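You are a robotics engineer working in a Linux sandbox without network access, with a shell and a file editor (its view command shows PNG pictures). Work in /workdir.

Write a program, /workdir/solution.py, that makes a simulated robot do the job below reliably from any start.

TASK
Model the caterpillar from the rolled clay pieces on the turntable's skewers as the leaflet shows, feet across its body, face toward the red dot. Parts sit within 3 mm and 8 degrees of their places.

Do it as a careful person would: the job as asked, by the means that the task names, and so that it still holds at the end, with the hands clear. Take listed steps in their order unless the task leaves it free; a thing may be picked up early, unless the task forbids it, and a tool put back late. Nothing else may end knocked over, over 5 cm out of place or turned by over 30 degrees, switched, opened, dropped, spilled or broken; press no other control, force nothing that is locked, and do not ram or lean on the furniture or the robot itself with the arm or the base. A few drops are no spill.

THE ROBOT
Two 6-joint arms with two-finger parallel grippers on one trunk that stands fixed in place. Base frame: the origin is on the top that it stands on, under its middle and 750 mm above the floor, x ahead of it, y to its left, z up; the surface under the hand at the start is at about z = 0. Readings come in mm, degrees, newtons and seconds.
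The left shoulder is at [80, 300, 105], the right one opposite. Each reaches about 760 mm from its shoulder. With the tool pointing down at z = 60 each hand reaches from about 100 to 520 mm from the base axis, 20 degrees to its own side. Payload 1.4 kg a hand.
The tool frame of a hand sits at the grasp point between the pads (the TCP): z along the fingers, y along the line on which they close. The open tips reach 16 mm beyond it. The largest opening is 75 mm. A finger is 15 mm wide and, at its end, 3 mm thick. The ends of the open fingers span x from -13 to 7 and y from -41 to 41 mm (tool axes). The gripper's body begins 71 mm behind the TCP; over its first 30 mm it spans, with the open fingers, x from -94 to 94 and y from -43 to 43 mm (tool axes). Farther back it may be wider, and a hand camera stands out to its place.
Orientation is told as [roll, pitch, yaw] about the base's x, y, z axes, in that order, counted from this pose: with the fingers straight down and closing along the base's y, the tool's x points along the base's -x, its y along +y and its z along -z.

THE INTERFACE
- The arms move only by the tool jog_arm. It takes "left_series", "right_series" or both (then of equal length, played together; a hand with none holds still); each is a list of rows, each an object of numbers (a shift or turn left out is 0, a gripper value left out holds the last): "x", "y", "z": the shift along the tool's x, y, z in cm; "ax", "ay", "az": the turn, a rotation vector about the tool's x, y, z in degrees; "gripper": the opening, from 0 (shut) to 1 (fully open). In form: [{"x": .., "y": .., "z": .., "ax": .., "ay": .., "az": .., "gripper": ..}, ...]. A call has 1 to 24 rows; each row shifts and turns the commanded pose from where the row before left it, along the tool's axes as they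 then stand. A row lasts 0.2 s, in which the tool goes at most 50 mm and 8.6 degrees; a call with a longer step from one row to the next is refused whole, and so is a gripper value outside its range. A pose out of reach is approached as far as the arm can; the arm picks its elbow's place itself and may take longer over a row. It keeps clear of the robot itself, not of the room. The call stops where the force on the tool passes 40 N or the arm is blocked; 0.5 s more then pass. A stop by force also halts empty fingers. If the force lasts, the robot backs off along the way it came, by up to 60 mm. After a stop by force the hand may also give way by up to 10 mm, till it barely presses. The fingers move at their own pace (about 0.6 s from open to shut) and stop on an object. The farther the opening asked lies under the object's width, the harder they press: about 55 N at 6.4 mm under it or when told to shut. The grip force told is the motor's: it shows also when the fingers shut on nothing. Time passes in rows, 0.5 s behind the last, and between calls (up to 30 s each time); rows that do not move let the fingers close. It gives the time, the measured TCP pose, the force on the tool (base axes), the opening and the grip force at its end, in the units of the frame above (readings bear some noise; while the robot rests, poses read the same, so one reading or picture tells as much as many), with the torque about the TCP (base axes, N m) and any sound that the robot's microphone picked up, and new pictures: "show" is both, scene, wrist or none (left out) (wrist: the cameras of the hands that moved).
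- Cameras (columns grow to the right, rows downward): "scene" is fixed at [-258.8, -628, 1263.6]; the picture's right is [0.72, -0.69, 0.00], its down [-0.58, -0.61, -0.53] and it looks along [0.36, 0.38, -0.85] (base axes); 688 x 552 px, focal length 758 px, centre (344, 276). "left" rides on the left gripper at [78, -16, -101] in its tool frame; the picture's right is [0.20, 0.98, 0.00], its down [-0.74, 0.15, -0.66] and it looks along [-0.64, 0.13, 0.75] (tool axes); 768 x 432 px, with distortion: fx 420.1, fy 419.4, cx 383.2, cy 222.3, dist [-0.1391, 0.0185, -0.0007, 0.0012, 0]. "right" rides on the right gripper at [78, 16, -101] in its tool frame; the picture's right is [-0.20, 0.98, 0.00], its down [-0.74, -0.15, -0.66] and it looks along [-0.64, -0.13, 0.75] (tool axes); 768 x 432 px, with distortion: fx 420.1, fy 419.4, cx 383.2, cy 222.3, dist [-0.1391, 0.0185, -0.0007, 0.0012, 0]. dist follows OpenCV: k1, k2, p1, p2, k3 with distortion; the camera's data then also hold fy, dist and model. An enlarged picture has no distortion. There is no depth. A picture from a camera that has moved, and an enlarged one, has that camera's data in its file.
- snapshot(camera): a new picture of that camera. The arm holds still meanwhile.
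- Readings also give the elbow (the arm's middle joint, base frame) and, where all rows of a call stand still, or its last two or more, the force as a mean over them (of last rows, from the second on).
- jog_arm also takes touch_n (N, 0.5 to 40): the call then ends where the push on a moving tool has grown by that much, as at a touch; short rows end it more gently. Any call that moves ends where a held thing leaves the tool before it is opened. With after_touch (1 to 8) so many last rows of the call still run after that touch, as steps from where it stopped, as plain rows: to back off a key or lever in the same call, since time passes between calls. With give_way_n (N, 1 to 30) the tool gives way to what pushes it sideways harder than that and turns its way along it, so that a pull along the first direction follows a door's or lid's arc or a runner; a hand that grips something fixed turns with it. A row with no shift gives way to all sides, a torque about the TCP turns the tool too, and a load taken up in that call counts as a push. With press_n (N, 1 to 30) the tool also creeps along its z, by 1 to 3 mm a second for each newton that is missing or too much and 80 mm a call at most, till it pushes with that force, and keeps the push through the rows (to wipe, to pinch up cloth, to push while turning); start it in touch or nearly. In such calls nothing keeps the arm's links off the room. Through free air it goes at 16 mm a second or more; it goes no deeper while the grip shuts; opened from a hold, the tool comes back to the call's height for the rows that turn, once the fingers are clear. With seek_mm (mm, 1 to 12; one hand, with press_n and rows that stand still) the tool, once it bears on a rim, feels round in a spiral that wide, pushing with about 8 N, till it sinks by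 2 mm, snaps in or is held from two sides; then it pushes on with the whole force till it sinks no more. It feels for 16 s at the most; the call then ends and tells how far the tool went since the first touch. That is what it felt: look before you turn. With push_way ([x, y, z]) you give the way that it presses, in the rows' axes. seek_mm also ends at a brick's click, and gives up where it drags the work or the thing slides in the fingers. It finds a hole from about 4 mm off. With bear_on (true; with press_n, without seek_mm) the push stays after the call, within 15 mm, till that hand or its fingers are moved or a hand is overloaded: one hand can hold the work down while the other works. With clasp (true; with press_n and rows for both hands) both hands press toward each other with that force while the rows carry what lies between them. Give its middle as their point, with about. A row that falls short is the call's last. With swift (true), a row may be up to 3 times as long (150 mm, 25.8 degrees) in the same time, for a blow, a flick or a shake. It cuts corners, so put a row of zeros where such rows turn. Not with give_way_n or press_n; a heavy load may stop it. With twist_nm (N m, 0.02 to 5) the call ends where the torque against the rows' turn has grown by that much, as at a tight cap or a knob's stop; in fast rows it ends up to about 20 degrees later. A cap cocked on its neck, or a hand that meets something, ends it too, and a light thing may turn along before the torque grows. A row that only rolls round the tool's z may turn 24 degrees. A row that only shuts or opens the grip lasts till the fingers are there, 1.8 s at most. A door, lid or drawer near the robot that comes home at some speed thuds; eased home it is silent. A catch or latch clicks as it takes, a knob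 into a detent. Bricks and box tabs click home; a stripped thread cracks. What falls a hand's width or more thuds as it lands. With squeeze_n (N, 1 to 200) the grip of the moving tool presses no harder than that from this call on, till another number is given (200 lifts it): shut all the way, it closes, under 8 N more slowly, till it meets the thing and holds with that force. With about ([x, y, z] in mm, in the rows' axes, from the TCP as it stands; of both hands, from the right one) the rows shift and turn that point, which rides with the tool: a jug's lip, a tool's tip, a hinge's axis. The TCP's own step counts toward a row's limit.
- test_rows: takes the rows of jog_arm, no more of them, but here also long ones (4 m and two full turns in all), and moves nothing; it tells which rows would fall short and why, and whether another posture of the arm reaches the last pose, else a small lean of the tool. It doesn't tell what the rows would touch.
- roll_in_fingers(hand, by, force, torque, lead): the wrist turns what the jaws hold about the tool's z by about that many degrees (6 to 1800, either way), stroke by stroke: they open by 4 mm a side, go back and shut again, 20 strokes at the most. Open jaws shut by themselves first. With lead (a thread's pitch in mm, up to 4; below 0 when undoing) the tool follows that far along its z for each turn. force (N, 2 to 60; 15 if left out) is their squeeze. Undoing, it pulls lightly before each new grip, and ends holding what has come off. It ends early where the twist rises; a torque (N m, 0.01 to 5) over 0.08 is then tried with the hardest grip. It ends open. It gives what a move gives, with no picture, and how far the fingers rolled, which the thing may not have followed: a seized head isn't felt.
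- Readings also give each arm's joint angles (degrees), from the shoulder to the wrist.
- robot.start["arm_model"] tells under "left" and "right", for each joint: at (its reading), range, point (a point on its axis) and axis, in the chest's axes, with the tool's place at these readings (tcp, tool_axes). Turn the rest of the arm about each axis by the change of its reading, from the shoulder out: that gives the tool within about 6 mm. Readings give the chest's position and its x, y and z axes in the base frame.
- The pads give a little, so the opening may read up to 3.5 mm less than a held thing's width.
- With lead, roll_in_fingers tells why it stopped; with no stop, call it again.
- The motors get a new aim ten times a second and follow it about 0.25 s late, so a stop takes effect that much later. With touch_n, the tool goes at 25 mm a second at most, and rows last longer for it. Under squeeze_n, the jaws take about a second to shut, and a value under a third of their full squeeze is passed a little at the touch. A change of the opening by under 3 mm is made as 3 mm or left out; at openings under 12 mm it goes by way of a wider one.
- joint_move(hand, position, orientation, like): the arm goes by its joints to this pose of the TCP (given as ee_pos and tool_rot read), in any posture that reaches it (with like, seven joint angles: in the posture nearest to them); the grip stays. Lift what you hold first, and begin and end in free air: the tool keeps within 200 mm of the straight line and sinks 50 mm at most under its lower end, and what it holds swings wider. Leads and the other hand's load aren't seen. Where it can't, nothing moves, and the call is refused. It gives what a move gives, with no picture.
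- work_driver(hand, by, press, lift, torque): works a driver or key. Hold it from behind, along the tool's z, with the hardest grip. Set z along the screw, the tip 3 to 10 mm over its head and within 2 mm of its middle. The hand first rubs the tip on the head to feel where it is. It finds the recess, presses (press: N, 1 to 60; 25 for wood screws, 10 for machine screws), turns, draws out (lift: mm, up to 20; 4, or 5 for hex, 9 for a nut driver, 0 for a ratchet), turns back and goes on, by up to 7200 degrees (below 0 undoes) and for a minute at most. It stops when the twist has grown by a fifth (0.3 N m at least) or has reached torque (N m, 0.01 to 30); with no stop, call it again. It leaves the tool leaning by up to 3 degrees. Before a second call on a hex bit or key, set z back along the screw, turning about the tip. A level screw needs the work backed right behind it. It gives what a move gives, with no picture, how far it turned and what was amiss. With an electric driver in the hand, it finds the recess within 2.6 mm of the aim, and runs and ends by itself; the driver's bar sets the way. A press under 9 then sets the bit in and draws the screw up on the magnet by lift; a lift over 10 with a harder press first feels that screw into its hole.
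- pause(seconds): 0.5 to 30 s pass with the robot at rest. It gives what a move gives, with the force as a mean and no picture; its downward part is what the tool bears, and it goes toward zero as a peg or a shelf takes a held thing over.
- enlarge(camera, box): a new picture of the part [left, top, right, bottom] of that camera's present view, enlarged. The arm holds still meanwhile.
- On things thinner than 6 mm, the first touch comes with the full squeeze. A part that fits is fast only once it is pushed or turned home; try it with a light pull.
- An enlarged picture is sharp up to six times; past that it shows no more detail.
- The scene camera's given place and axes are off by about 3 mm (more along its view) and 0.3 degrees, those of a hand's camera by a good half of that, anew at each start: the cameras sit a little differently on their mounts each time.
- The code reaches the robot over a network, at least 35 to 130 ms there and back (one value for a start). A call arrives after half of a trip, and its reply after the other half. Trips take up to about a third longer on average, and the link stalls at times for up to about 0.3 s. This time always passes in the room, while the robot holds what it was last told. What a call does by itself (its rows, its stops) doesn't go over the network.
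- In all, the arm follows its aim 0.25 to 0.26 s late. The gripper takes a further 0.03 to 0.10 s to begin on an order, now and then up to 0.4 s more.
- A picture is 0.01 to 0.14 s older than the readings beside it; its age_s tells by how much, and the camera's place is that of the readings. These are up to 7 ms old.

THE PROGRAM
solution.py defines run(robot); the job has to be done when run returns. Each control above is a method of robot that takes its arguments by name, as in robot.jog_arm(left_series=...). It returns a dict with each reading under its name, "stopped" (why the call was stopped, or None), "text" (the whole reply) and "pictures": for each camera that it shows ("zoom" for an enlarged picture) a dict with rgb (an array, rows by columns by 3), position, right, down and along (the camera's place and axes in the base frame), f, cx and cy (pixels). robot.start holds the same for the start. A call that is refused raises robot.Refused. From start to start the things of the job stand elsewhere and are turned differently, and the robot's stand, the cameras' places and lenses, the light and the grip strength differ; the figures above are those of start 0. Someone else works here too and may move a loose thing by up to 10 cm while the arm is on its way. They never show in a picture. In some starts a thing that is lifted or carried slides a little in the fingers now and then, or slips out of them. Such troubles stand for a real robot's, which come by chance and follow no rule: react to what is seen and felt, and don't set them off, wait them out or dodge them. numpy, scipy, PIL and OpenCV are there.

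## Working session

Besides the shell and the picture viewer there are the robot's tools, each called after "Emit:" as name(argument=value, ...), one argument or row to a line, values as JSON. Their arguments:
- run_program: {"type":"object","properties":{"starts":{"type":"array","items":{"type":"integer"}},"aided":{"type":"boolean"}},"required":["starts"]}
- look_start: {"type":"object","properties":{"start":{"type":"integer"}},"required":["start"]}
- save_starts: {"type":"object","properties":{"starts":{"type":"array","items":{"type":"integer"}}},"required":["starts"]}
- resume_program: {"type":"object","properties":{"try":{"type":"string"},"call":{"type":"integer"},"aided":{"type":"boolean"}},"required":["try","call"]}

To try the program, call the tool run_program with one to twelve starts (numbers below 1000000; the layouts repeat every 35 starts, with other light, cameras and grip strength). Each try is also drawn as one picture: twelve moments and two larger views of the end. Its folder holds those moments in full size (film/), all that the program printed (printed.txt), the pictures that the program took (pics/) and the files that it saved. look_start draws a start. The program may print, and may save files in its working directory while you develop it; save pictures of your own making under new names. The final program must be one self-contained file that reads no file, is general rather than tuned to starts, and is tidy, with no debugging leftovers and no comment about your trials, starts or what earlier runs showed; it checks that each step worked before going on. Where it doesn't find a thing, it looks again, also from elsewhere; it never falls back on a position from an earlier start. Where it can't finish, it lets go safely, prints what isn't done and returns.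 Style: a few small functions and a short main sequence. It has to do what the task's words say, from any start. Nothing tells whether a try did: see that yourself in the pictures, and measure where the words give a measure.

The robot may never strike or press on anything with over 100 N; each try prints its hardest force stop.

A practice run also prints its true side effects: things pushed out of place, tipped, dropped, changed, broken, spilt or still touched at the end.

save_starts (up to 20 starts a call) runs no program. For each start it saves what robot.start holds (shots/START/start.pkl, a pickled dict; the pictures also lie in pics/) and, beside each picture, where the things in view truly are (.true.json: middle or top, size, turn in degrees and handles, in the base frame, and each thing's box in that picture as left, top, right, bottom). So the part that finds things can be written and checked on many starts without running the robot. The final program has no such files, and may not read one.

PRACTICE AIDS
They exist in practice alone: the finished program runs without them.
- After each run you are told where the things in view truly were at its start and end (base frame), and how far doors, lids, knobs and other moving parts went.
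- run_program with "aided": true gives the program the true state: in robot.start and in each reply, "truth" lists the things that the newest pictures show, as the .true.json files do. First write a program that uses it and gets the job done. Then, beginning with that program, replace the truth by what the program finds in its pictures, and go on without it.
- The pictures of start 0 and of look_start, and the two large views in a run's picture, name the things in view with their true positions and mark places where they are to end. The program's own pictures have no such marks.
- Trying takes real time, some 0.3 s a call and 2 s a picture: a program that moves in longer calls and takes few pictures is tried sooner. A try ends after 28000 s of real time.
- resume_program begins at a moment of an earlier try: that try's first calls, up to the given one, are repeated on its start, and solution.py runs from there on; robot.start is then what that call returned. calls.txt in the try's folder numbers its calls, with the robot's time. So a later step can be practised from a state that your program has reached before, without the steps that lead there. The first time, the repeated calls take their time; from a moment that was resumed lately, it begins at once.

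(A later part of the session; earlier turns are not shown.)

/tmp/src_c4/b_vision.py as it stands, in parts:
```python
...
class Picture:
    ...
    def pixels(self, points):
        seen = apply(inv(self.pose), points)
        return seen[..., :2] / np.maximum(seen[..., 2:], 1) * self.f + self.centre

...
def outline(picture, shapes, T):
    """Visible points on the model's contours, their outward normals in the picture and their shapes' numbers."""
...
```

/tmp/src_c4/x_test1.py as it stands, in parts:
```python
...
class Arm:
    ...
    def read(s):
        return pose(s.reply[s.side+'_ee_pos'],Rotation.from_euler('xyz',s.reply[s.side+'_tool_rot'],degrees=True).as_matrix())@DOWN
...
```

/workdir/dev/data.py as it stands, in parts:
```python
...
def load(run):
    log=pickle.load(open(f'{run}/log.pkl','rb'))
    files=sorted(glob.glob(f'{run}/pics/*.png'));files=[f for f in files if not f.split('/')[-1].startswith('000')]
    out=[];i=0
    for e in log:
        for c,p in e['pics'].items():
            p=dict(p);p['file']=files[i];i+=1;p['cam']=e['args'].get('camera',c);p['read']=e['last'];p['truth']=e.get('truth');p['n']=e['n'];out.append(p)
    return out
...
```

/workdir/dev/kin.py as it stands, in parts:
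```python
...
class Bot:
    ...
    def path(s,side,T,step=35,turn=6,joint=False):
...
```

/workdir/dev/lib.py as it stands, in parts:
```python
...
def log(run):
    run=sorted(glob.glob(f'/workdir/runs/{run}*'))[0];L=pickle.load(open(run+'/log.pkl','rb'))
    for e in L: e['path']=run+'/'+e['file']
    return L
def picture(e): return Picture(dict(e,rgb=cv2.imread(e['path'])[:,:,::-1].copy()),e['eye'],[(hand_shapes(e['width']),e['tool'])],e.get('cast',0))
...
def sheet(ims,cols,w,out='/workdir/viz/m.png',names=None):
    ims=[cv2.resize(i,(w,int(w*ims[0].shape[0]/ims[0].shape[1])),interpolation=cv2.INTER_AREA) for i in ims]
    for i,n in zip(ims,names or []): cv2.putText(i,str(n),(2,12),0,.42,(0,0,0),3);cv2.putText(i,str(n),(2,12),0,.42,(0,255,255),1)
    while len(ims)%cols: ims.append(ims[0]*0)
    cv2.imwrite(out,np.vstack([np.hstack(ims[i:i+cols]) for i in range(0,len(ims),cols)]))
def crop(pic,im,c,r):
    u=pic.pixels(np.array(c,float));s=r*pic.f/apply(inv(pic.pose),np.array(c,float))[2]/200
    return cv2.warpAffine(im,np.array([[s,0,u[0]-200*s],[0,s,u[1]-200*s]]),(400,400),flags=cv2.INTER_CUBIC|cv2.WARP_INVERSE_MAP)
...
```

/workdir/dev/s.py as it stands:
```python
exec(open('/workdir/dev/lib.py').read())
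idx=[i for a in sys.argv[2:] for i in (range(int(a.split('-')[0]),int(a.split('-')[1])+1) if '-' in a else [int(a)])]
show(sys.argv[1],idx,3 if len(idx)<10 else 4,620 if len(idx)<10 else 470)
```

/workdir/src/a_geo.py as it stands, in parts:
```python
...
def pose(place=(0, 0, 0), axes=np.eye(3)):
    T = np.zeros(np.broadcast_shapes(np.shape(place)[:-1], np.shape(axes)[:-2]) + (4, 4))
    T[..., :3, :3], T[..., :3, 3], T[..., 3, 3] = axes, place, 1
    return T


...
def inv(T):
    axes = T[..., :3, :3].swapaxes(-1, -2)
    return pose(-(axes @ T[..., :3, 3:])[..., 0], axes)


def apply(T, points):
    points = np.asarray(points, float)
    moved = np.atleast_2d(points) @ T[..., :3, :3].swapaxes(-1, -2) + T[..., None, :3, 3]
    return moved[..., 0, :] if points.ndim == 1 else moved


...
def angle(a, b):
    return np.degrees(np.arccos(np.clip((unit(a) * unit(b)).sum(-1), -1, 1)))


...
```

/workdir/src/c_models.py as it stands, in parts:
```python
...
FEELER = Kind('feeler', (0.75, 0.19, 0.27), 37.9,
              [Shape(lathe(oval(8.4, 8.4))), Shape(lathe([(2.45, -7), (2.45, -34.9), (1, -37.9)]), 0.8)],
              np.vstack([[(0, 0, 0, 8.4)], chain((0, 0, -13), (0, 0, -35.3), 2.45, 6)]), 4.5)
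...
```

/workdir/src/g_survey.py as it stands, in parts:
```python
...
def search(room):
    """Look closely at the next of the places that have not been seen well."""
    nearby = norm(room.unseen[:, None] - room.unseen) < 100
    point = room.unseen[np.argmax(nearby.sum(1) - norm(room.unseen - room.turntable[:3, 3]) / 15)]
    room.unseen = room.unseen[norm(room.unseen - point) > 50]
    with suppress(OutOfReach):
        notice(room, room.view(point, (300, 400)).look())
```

```bash
cd /workdir && ls runs/016*; cat runs/016*/solution.py 2>/dev/null | tail -40; head -c 1500 runs/016*/printed.txt; ls /tmp/*.py
```

```text
calls.txt
film
film.png
pics
printed.txt
reach.pkl
solution.py
def report(room):
    missing = [seat.kind.name for seat in SEATS if seat not in room.built]
    askew = [seat.kind.name for seat in room.built if room.faults.get(seat, 1)]
    print(f'Not done. Missing: {missing}. Not seen to sit true: {askew}.' if missing or askew else 'The caterpillar is done.')


def run(robot):
    room = Room(robot)
    if prepare(room):
        build(room)
    withdraw(room)
    report(room)

import pickle,time
def row(T):
    return dict(zip(('x','y','z','ax','ay','az'),(untwist(T)/[10,10,10,1,1,1]).tolist()))
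def run(robot):
    room=Room(robot);L,arm=room.arms
    for a in room.arms: room.travel(a,overlook(a))
    rng=np.random.default_rng(1);out=[]
    q0=np.array([0,10,90,60,0,0.]);room.travel(arm,q0);T0=arm.reading();q0=backward(BASES['right'],T0)
    t0=time.time()
    A=ATTITUDES[:,abs(SLANTS)<=45][:,:,abs(PITCHES)<=70].reshape(-1,4,4)
    while len(out)<700:
        mode=len(out)%7
        if mode<5:
            a=rng.uniform(-100,130);r=rng.uniform(70,260);p=np.array([60+r*np.cos(np.radians(a)),-300+r*np.sin(np.radians(a)),rng.uniform(8,90)])
        elif mode==5: p=np.array([rng.uniform(20,170),rng.uniform(-150,130),rng.uniform(8,90)])
        else: p=np.array([rng.uniform(20,220),rng.uniform(120,280),rng.uniform(8,90)])
        T=pose(p)@rng.choice(A);q=backward(BASES['right'],T)
        if joint_room(q)<2: continue
        large=room.clearances(arm,q[None],75)[0][0]
        if not -25<large: continue
        lo=carry(T,hand_corners(75))[:,2].min()
        if lo<0: continue
        via=q.copy();via[1]-=12;via[2]-=28;via[3]=np.clip(via[3]+20,-80,80)
        P=forward(BASES['right'],np.vstack([np.linspace(q0,via,8,False),np.linspace(via,q,8)]));P[0]=T0
        r=robot.test_rows(right_series=[row(S) for S in inv(P[:-1])@P[1:]])
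        out.append((q,large,r['text'],{k:v for k,v in r.items() if k not in('text','pictures')}))
    pickle.dump(out,open('reach.pkl','wb'));print(time.time()-t0)
75.236487865448
/tmp/a.py
/tmp/b.py
/tmp/c.py
/tmp/cast.py
/tmp/d.py
/tmp/e.py
/tmp/f.py
/tmp/f1.py
/tmp/f2.py
/tmp/f3.py
/tmp/f4.py
/tmp/f5.py
/tmp/g.py
/tmp/g1.py
/tmp/g2.py
/tmp/g3.py
/tmp/g4.py
/tmp/l.py
/tmp/main.py
/tmp/n1.py
/tmp/p1.py
/tmp/p2.py
/tmp/p3.py
/tmp/r1.py
/tmp/r2.py
/tmp/r3.py
/tmp/r4.py
/tmp/s1.py
/tmp/s2.py
/tmp/s3.py
/tmp/s4.py
/tmp/s5.py
/tmp/s6.py
/tmp/t.py
/tmp/t1.py
/tmp/x_reach.py
```

```bash
cd /workdir && grep -n "best_grasp bobble\|TROUBLE\|straight 1 " runs/015_start4/dev.txt | tail -42 | cut -c1-170; grep -n "TROUBLE" runs/015_start2/dev.txt runs/015_start14/dev.txt | cut -c1-220
```

```text
469:[1205 t1795 v347]       straight 1 6 err [-2.5 -2.8 65. ] 4.4deg F [-0.5 -0.1  0.4] 31.7
470:[1207 t1797 v347] put_on TROUBLE Trouble the fingers missed the bobble ['put_on', 'fetch', 'grasp']
476:[1239 t1846 v363] best_grasp bobble 57.5 right pitch -5 slant 16 21.0
479:[1256 t1871 v364]       straight 1 6 err [-0.8 -4.3 62.7] 4.1deg F [ 0.6  0.  -0.3] 31.7
480:[1262 t1876 v364]       straight 1 6 err [-0.9 -4.2 62.6] 4.1deg F [-0.4 -0.1  0.8] 31.7
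481:[1264 t1879 v364] put_on TROUBLE Trouble the fingers missed the bobble ['put_on', 'fetch', 'grasp']
487:[1296 t1930 v380] best_grasp bobble 57.3 right pitch -5 slant 16 21.0
490:[1313 t1955 v381]       straight 1 6 err [-0.4 -5.2 63.7] 5.2deg F [-0.4 -1.2  0.6] 31.7
491:[1319 t1960 v381]       straight 1 6 err [-0.5 -5.2 63.6] 5.2deg F [ 0.6 -0.3 -0.3] 31.7
492:[1321 t1962 v381] put_on TROUBLE Trouble the fingers missed the bobble ['put_on', 'fetch', 'grasp']
498:[1353 t2012 v397] best_grasp bobble 57.3 right pitch -5 slant 16 21.0
501:[1370 t2037 v398]       straight 1 6 err [-0.6 -5.3 64. ] 5.9deg F [0.5 0.5 0. ] 31.7
502:[1376 t2042 v398]       straight 1 6 err [-0.7 -5.3 63.9] 5.9deg F [ 0.2 -0.5  0.1] 31.7
503:[1378 t2044 v398] put_on TROUBLE Trouble the fingers missed the bobble ['put_on', 'fetch', 'grasp']
509:[1410 t2096 v414] best_grasp bobble 57.2 right pitch -5 slant 16 21.0
512:[1427 t2121 v415]       straight 1 6 err [-1.1 -5.4 63.2] 5.2deg F [-0.8  0.6 -0.1] 31.7
513:[1433 t2126 v415]       straight 1 6 err [-1.1 -5.4 63.1] 5.2deg F [ 0.5 -0.1  0.1] 31.7
514:[1435 t2128 v415] put_on TROUBLE Trouble the fingers missed the bobble ['put_on', 'fetch', 'grasp']
520:[1467 t2178 v431] best_grasp bobble 57.3 right pitch -5 slant 16 21.0
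523:[1484 t2202 v432]       straight 1 6 err [-0.3 -7.  62.1] 5.5deg F [0.5 0.7 0. ] 31.7
524:[1490 t2207 v432]       straight 1 6 err [-0.3 -6.9 62.1] 5.5deg F [ 0.2 -0.7 -0.4] 31.7
525:[1492 t2209 v432] put_on TROUBLE Trouble the fingers missed the bobble ['put_on', 'fetch', 'grasp']
531:[1524 t2260 v448] best_grasp bobble 57.5 right pitch -5 slant 16 21.0
534:[1541 t2284 v449]       straight 1 6 err [-0.3 -8.7 62. ] 6.1deg F [-0.2 -0.6  0.8] 31.7
535:[1547 t2289 v449]       straight 1 6 err [ 0.4 -8.7 62. ] 6.0deg F [-0.7 -0.6  0.4] 31.7
536:[1549 t2291 v449] put_on TROUBLE Trouble the fingers missed the bobble ['put_on', 'fetch', 'grasp']
542:[1581 t2342 v465] best_grasp bobble 57.5 right pitch -5 slant 16 21.0
545:[1598 t2367 v466]       straight 1 6 err [ 2.  -5.6 58.3] 4.8deg F [0.  0.3 0.7] 31.7
546:[1604 t2372 v466]       straight 1 6 err [ 1.9 -5.5 58.2] 4.8deg F [-0.5 -0.8  0.2] 31.7
547:[1606 t2374 v466] put_on TROUBLE Trouble the fingers missed the bobble ['put_on', 'fetch', 'grasp']
553:[1638 t2424 v482] best_grasp bobble 57.7 right pitch -5 slant 16 21.0
556:[1655 t2449 v483]       straight 1 6 err [ 1.1 -4.8 59.9] 4.6deg F [ 0.7 -0.2  0.5] 31.7
557:[1661 t2454 v483]       straight 1 6 err [ 0.3 -4.7 58.6] 4.7deg F [ 0.1 -0.1 -0.5] 31.7
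558:[1663 t2456 v483] put_on TROUBLE Trouble the fingers missed the bobble ['put_on', 'fetch', 'grasp']
564:[1695 t2506 v499] best_grasp bobble 57.3 right pitch -5 slant 16 21.0
567:[1712 t2531 v500]       straight 1 6 err [-0.7 -5.8 62.7] 5.6deg F [0.5 0.3 0.5] 31.7
568:[1718 t2536 v500]       straight 1 6 err [-0.8 -5.7 62.6] 5.7deg F [-0.6  0.2  1.1] 31.7
569:[1720 t2538 v500] put_on TROUBLE Trouble the fingers missed the bobble ['put_on', 'fetch', 'grasp']
575:[1752 t2588 v516] best_grasp bobble 57.5 right pitch -5 slant 16 21.0
578:[1769 t2613 v517]       straight 1 6 err [ 1.3 -7.  58.6] 5.1deg F [0.2 0.3 0.6] 31.7
579:[1775 t2618 v517]       straight 1 6 err [ 1.2 -7.  58.4] 5.1deg F [ 0.8 -0.2 -0.3] 31.7
580:[1777 t2620 v517] put_on TROUBLE Trouble the fingers missed the bobble ['put_on', 'fetch', 'grasp']
runs/015_start2/dev.txt:237:[482 t683 v139] put_on TROUBLE Trouble the fingers missed the bobble ['put_on', 'fetch', 'grasp']
runs/015_start2/dev.txt:248:[536 t760 v156] put_on TROUBLE Trouble the fingers missed the bobble ['put_on', 'fetch', 'grasp']
runs/015_start2/dev.txt:255:[568 t811 v171] put_on TROUBLE OutOfReach no free way for the right arm ['put_on', 'fetch', 'grasp', 'approach', 'travel']
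runs/015_start2/dev.txt:266:[619 t881 v188] put_on TROUBLE Trouble the fingers missed the bobble ['put_on', 'fetch', 'grasp']
runs/015_start2/dev.txt:277:[674 t958 v204] put_on TROUBLE Trouble the fingers missed the bobble ['put_on', 'fetch', 'grasp']
runs/015_start2/dev.txt:395:[897 t1256 v274] put_on TROUBLE OutOfReach no way to take the feeler ['put_on', 'fetch', 'grasp', 'approach']
runs/015_start2/dev.txt:406:[935 t1318 v293] put_on TROUBLE OutOfReach no way to take the feeler ['put_on', 'fetch', 'grasp', 'approach']
runs/015_start2/dev.txt:421:[986 t1395 v314] put_on TROUBLE Trouble the feeler has slipped ['put_on', 'fetch', 'measure_load']
runs/015_start2/dev.txt:461:[1075 t1518 v347] sight_turntable TROUBLE Trouble the turntable is not where it was ['sight_turntable']
runs/015_start2/dev.txt:462:[1075 t1518 v347] sight_seat TROUBLE Trouble the turntable is not where it was ['sight_seat', 'sight_turntable']
runs/015_start2/dev.txt:463:[1077 t1527 v347] straighten TROUBLE Trouble the turntable is not where it was ['straighten', 'sight_seat', 'sight_turntable']
runs/015_start2/dev.txt:464:[1077 t1527 v347] verify TROUBLE Trouble the turntable is not where it was ['verify', 'straighten', 'sight_seat', 'sight_turntable']
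runs/015_start2/dev.txt:706:[1583 t2342 v543] put_on TROUBLE Trouble no feeler is to be seen ['put_on', 'fetch', 'find']
runs/015_start14/dev.txt:505:[988 t1304 v317] sight_seat TROUBLE Trouble the head cannot be made out ['sight_seat']
runs/015_start14/dev.txt:506:[990 t1307 v317] straighten TROUBLE Trouble the head cannot be made out ['straighten', 'sight_seat']
runs/015_start14/dev.txt:507:[990 t1307 v317] verify TROUBLE Trouble the head cannot be made out ['verify', 'straighten', 'sight_seat']
runs/015_start14/dev.txt:538:[1073 t1429 v347] straighten TROUBLE OutOfReach the right arm cannot reach there ['straighten', 'release', 'straight', 'straight']
runs/015_start14/dev.txt:539:[1073 t1429 v347] verify TROUBLE OutOfReach the right arm cannot reach there ['verify', 'straighten', 'release', 'straight', 'straight']
```

```bash
cd /workdir && cat > /tmp/o1.py <<'EOF'
exec(open('/workdir/dev/lib.py').read())
import re,collections
D=pickle.load(open(glob.glob('/workdir/runs/016*/reach.pkl')[0],'rb'))
print(D[0][3].keys());
seen=collections.Counter(re.sub(r'[-\d.]+','N',re.sub(r'row [\d, ]+','row R',d[2]))[:260] for d in D)
for k,v in seen.most_common(8): print(v,k)
print([d[2] for d in D if 'short' in d[2]][:3])
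first=[int(m.group(1)) if (m:=re.search(r'fall short: row (\d+)',d[2])) else 0 for d in D];print(collections.Counter(first))
last=[('15' in re.search(r'fall short: row ([\d, ]+)',d[2]).group(1)) for d in D if 'fall short' in d[2]];print(np.mean(last))
EOF
python3 /tmp/o1.py; python3 - <<'EOF'
import json,glob
for n in (2,4,7,19,3):
    f=glob.glob(f'/workdir/shots/{n}/pics/*scene*true.json')[0];T=json.load(open(f));T=T if isinstance(T,list) else T['things']
    print(n,[(t['name'].split()[-1],t['centre'],t['tilt']) for t in T if t['centre'][0]<200])
EOF
```

```text
dict_keys(['stopped', 'every row is in reach', 'truth'])
450 every row is in reach
113 right hand would fall short: row R(row R: the arm would meet the robot's body; short by N mm and N degrees; no clear posture reaches the last pose from here; it does with the tool turned by [N, N, N] degrees about the base axes)
87 right hand would fall short: row R(row R: the arm would meet the robot's body; short by N mm and N degrees; no clear posture reaches the last pose from here)
18 right hand would fall short: row R(row R: the arm would meet the other arm; short by N mm and N degrees; no clear posture reaches the last pose from here)
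17 right hand would fall short: row R(row R: the arm would meet the robot's body; short by N mm and N degrees; another posture of the arm reaches the last pose)
4 right hand would fall short: row R(row R: the arm can't take that pose from this posture; short by N mm and N degrees; no clear posture reaches the last pose from here; it does with the tool turned by [N, N, N] degrees about the base axes)
4 right hand would fall short: row R(row R: the arm would meet the other arm; short by N mm and N degrees; no clear posture reaches the last pose from here; it does with the tool turned by [N, N, N] degrees about the base axes)
2 right hand would fall short: row R(row R: joint N at its end (N is at the shoulder); short by N mm and N degrees; no clear posture reaches the last pose from here)
['right hand would fall short: row 9, 10, 11, 12, 13, 14, 15 (row 9: the arm would meet the other arm; short by 17.0 mm and 1.0 degrees; no clear posture reaches the last pose from here)', "right hand would fall short: row 12, 13, 14, 15 (row 12: the arm would meet the robot's body; short by 19.0 mm and 3.0 degrees; no clear posture reaches the last pose from here; it does with the tool turned by [-3.0, 9.0, -12.0] degrees about the base axes)", 'right hand would fall short: row 9, 10, 11, 12, 13, 14, 15 (row 9: the arm would meet the other arm; short by 24.0 mm and 2.0 degrees; no clear posture reaches the last pose from here)']
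Counter({0: 450, 15: 79, 14: 57, 13: 33, 8: 23, 12: 17, 7: 13, 6: 8, 11: 8, 9: 7, 10: 5})
0.984
2 [('feet', [117.0, 39.0, 7.0], 0), ('ball', [156.0, 133.0, 34.0], 0), ('bobble', [112.0, -196.0, 9.0], 180), ('bobble', [152.0, -408.0, 19.0], 0)]
4 [('feet', [199.0, 208.0, 17.0], 0), ('bobble', [164.0, -318.0, 9.0], 180), ('feeler', [185.0, -142.0, 23.0], 1)]
7 [('bobble', [182.0, -217.0, 9.0], 0), ('feet', [199.0, 135.0, 17.0], 0), ('feeler', [186.0, -169.0, 6.0], 81)]
19 [('bobble', [195.0, -289.0, 19.0], 0), ('feet', [188.0, 401.0, 12.0], 16), ('bobble', [157.0, -238.0, 9.0], 180)]
3 [('feet', [190.0, 39.0, 15.0], 22), ('ball', [65.0, -48.0, 19.0], 0), ('collar', [197.0, -167.0, 16.0], 0), ('head', [120.0, -514.0, 24.0], 136)]
```

```bash
cd /workdir && sed -n 391,424p runs/015_start2/dev.txt | cut -c1-200; python3 dev/s.py 015_start2 273 274 292 293 312 313 314
```

```text
[894 t1251 v272]    inspect head q0.94 m4 at [316.7 -41.  141.3] tilt 0 moved [ 0.9 -0.3 -0.8] 0.5 true [322.0, -48.0, 143.0] 0 -89.0
[894 t1251 v272] inspect head True [ 0.3  0.9 -0.8 -0.1  0.2  0.5]
[897 t1256 v274]    examine feeler q0.88 m0 at [ 175.9 -303.7   17.7] tilt 70 moved [ 1.9  2.3 -0.7] 70.1 true [201.0, -306.0, 16.0] 81 112.0
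[897 t1256 v274] best_grasp feeler inf left pitch 70 slant -14 inf
[897 t1256 v274] put_on TROUBLE OutOfReach no way to take the feeler ['put_on', 'fetch', 'grasp', 'approach']
[924 t1294 v286] survey 2 feele 0.66 [ 178 -306] feele 0.64 [ 252 -364]
[926 t1305 v287] sight_turntable [ 0.6  1.5  0.1  0.3  0.  -0.3]
[927 t1305 v288]    sight_seat head q0.92 m4 at [318.1 -41.8 140.5] tilt 0 moved [ 0.8  0.7 -1.5] 1.3 true [322.0, -48.0, 143.0] 0 -89.0
[928 t1305 v289]    inspect feeler q0.27 m0 at [320.9 -27.8 188. ] tilt 1 moved [2.6 1.5 0.8] 1.4 true [201.0, -306.0, 16.0] 81 112.0
[928 t1305 v289] inspect feeler False None
[930 t1308 v290] sight_turntable [ 0.5  0.7  0.   0.1 -0.1 -0.2]
[931 t1308 v291]    inspect head q0.95 m4 at [317.6 -42.2 140.8] tilt 1 moved [ 0.9  0.  -1. ] 1.1 true [322.0, -48.0, 143.0] 0 -89.0
[931 t1308 v291] inspect head True [-0.   0.9 -1.  -0.7  0.1  0.8]
[935 t1318 v293]    examine feeler q0.93 m0 at [ 176.2 -303.6   18.7] tilt 66 moved [0.2 0.4 0.3] 66.5 true [201.0, -306.0, 16.0] 81 112.0
[935 t1318 v293] best_grasp feeler inf left pitch 66 slant -16 inf
[935 t1318 v293] put_on TROUBLE OutOfReach no way to take the feeler ['put_on', 'fetch', 'grasp', 'approach']
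[961 t1351 v305] survey 2 feele 0.66 [ 176 -306] feele 0.65 [ 250 -362]
[963 t1363 v306] sight_turntable [ 0.3  1.2 -0.2  0.2  0.1 -0.2]
[964 t1363 v307]    sight_seat head q0.93 m4 at [318.1 -42.1 140.5] tilt 0 moved [ 1.1  0.2 -1.2] 1.1 true [322.0, -48.0, 143.0] 0 -89.0
[965 t1363 v308]    inspect feeler q0.27 m0 at [322.2 -28.2 188.5] tilt 0 moved [4.  1.5 1.2] 0.3 true [201.0, -306.0, 16.0] 81 112.0
[965 t1363 v308] inspect feeler False None
[967 t1366 v309] sight_turntable [ 0.4  1.4 -0.4  0.1 -0.2 -0.1]
[968 t1366 v310]    inspect head q0.96 m4 at [318.  -41.9 140.8] tilt 1 moved [ 0.8  0.2 -0.4] 1.2 true [322.0, -48.0, 143.0] 0 -89.0
[968 t1366 v310] inspect head True [-0.2  0.8 -0.4 -0.9  0.1  0.8]
[972 t1375 v312]    examine feeler q0.93 m0 at [ 176.  -303.1   20. ] tilt 75 moved [-0.   0.9  1.6] 75.4 true [201.0, -306.0, 16.0] 81 112.0
[972 t1375 v312] best_grasp feeler 39.4 right pitch 24 slant 15 17.0
[975 t1385 v313]    approach feeler q0.97 m0 at [ 175.1 -303.7   19.7] tilt 78 moved [-0.9 -0.6 -1.5] 3.1 true [201.0, -306.0, 16.0] 81 112.0
[977 t1387 v313]       straight 2 2 err [-1.7  0.  -0.4] 0.4deg F [-0.2  0.3  0.6] 26.7
[983 t1392 v313]       straight 1 6 err [-0.6 -0.3  1.1] 0.5deg F [3.8 0.6 6.8] 26.7
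[986 t1395 v314]    measure_load feeler q0.39 m0 at [ 170.9 -299.4   58. ] tilt 79 moved [-2.1  3.1 -0.1] 7.2 true [198.0, -306.0, 55.0] 84 111.0
[986 t1395 v314] put_on TROUBLE Trouble the feeler has slipped ['put_on', 'fetch', 'measure_load']
[1013 t1435 v326] survey 1 feele 0.65 [ 252 -360]
[1013 t1435 v326] best_rest [ 410.8 -310.    30.6] pitch 20 slant 0 tilt 84
[1020 t1455 v326]       straight 1 5 err [0.7 0.4 0.2] 0.4deg F [ 0.8 -1.4  2.3] 15.7
```

View /workdir/viz/m.png

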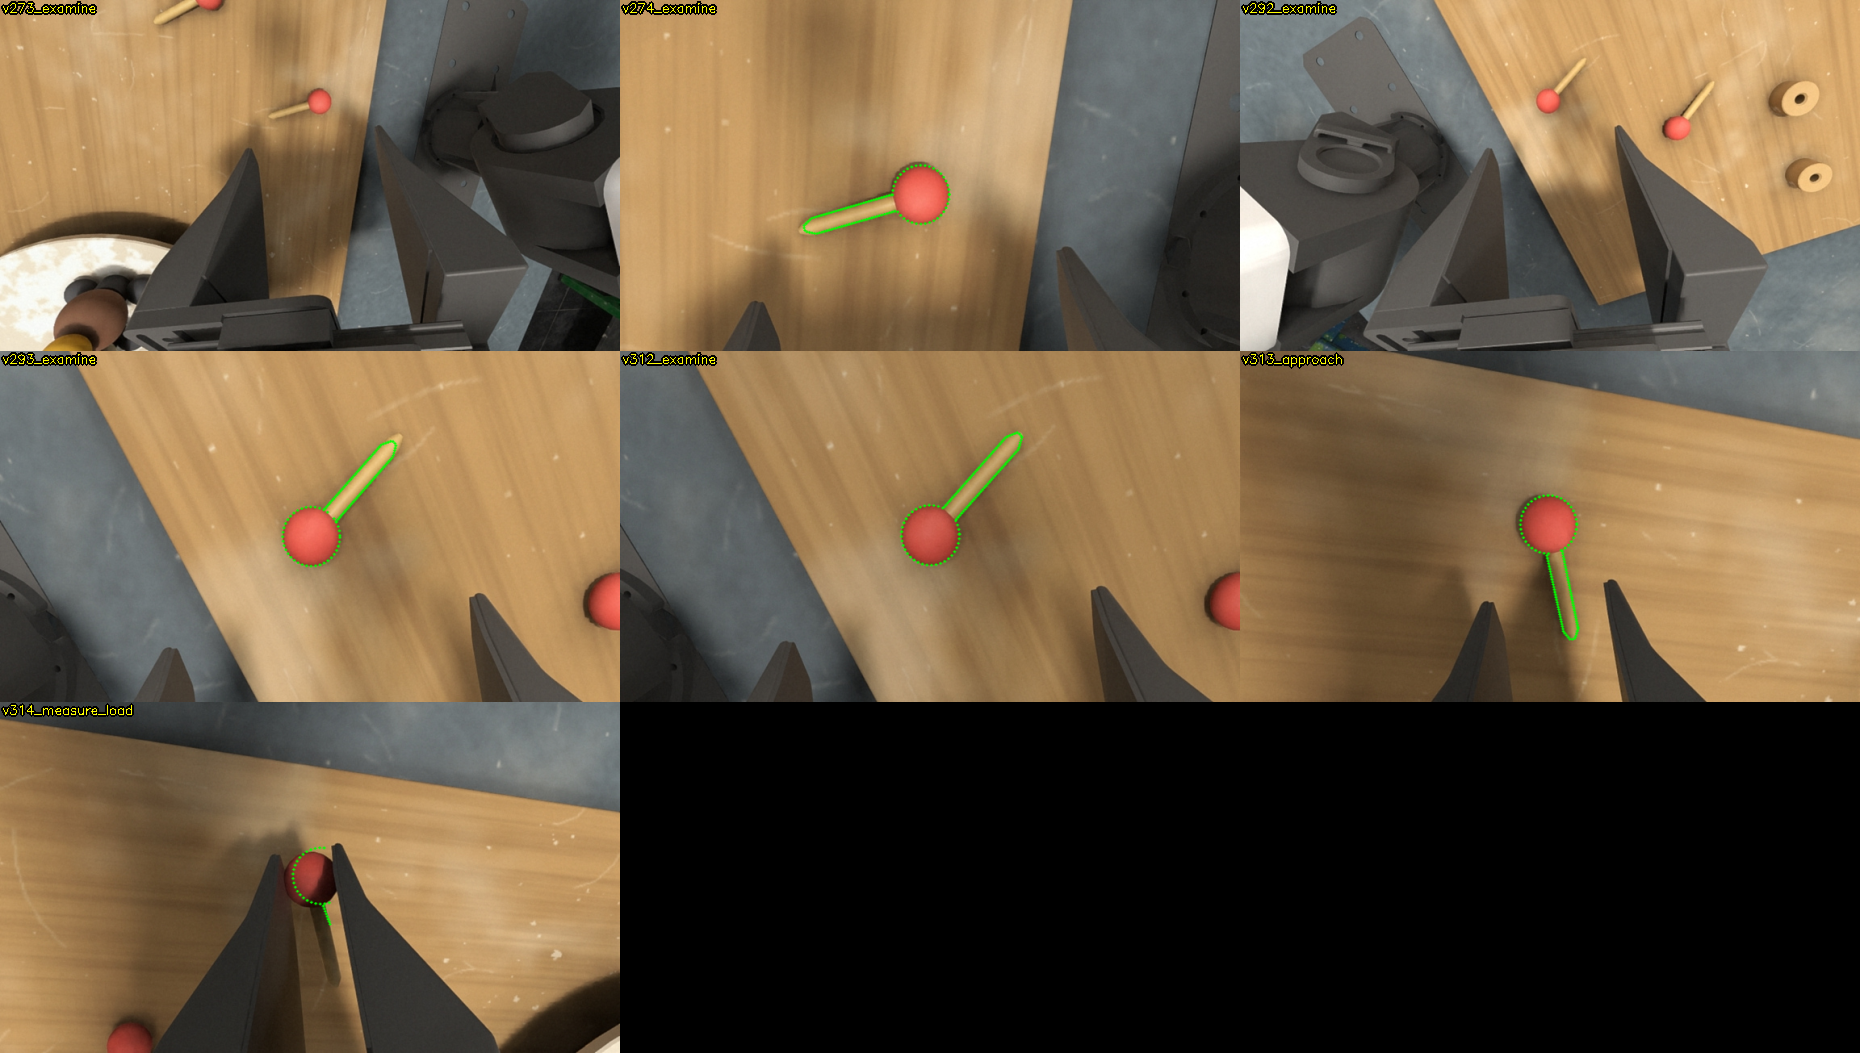

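```bash
cd /workdir && cat > /tmp/o2.py <<'EOF'
exec(open('/workdir/dev/lib.py').read())
ims=[];names=[]
for run in ('015_start2','015_start14','014_start*'):
  for d in sorted(glob.glob(f'/workdir/runs/{run}'))[:2]:
    L=log(os.path.basename(d));n=0
    for i,e in enumerate(L):
        for k,g,s,T,q,m in e.get('fits',[]):
            if k=='feeler' and q>.8 and e['tag'] in('examine','approach','measure_load') and n<9 and (T[2,3]<100 or T[2,3]>205) and (i%2==0 or e['tag']!='examine'):
                pic=picture(e);c=apply(T,[0,0,-31]);n+=1
                im=crop(pic,pic.rgb[:,:,::-1].copy(),c,11)
                u=pic.pixels(np.array(c,float));sc=11*pic.f/apply(inv(pic.pose),c)[2]/200
                for p in pic.pixels(apply(T,outline(pic,FEELER.shapes,T)[0])): cv2.circle(im,tuple(((p-u)/sc+200).astype(int).tolist()),2,(0,255,0),-1)
                ims.append(im);names.append(f"{d[-10:]} {i} {e['tag'][:4]} view{angle(pic.pose[:3,3]-T[:3,3],T[:3,2]):.0f}")
sheet(ims[:28],7,270,names=names)
EOF
python3 /tmp/o2.py
```

```text
(no output)
```

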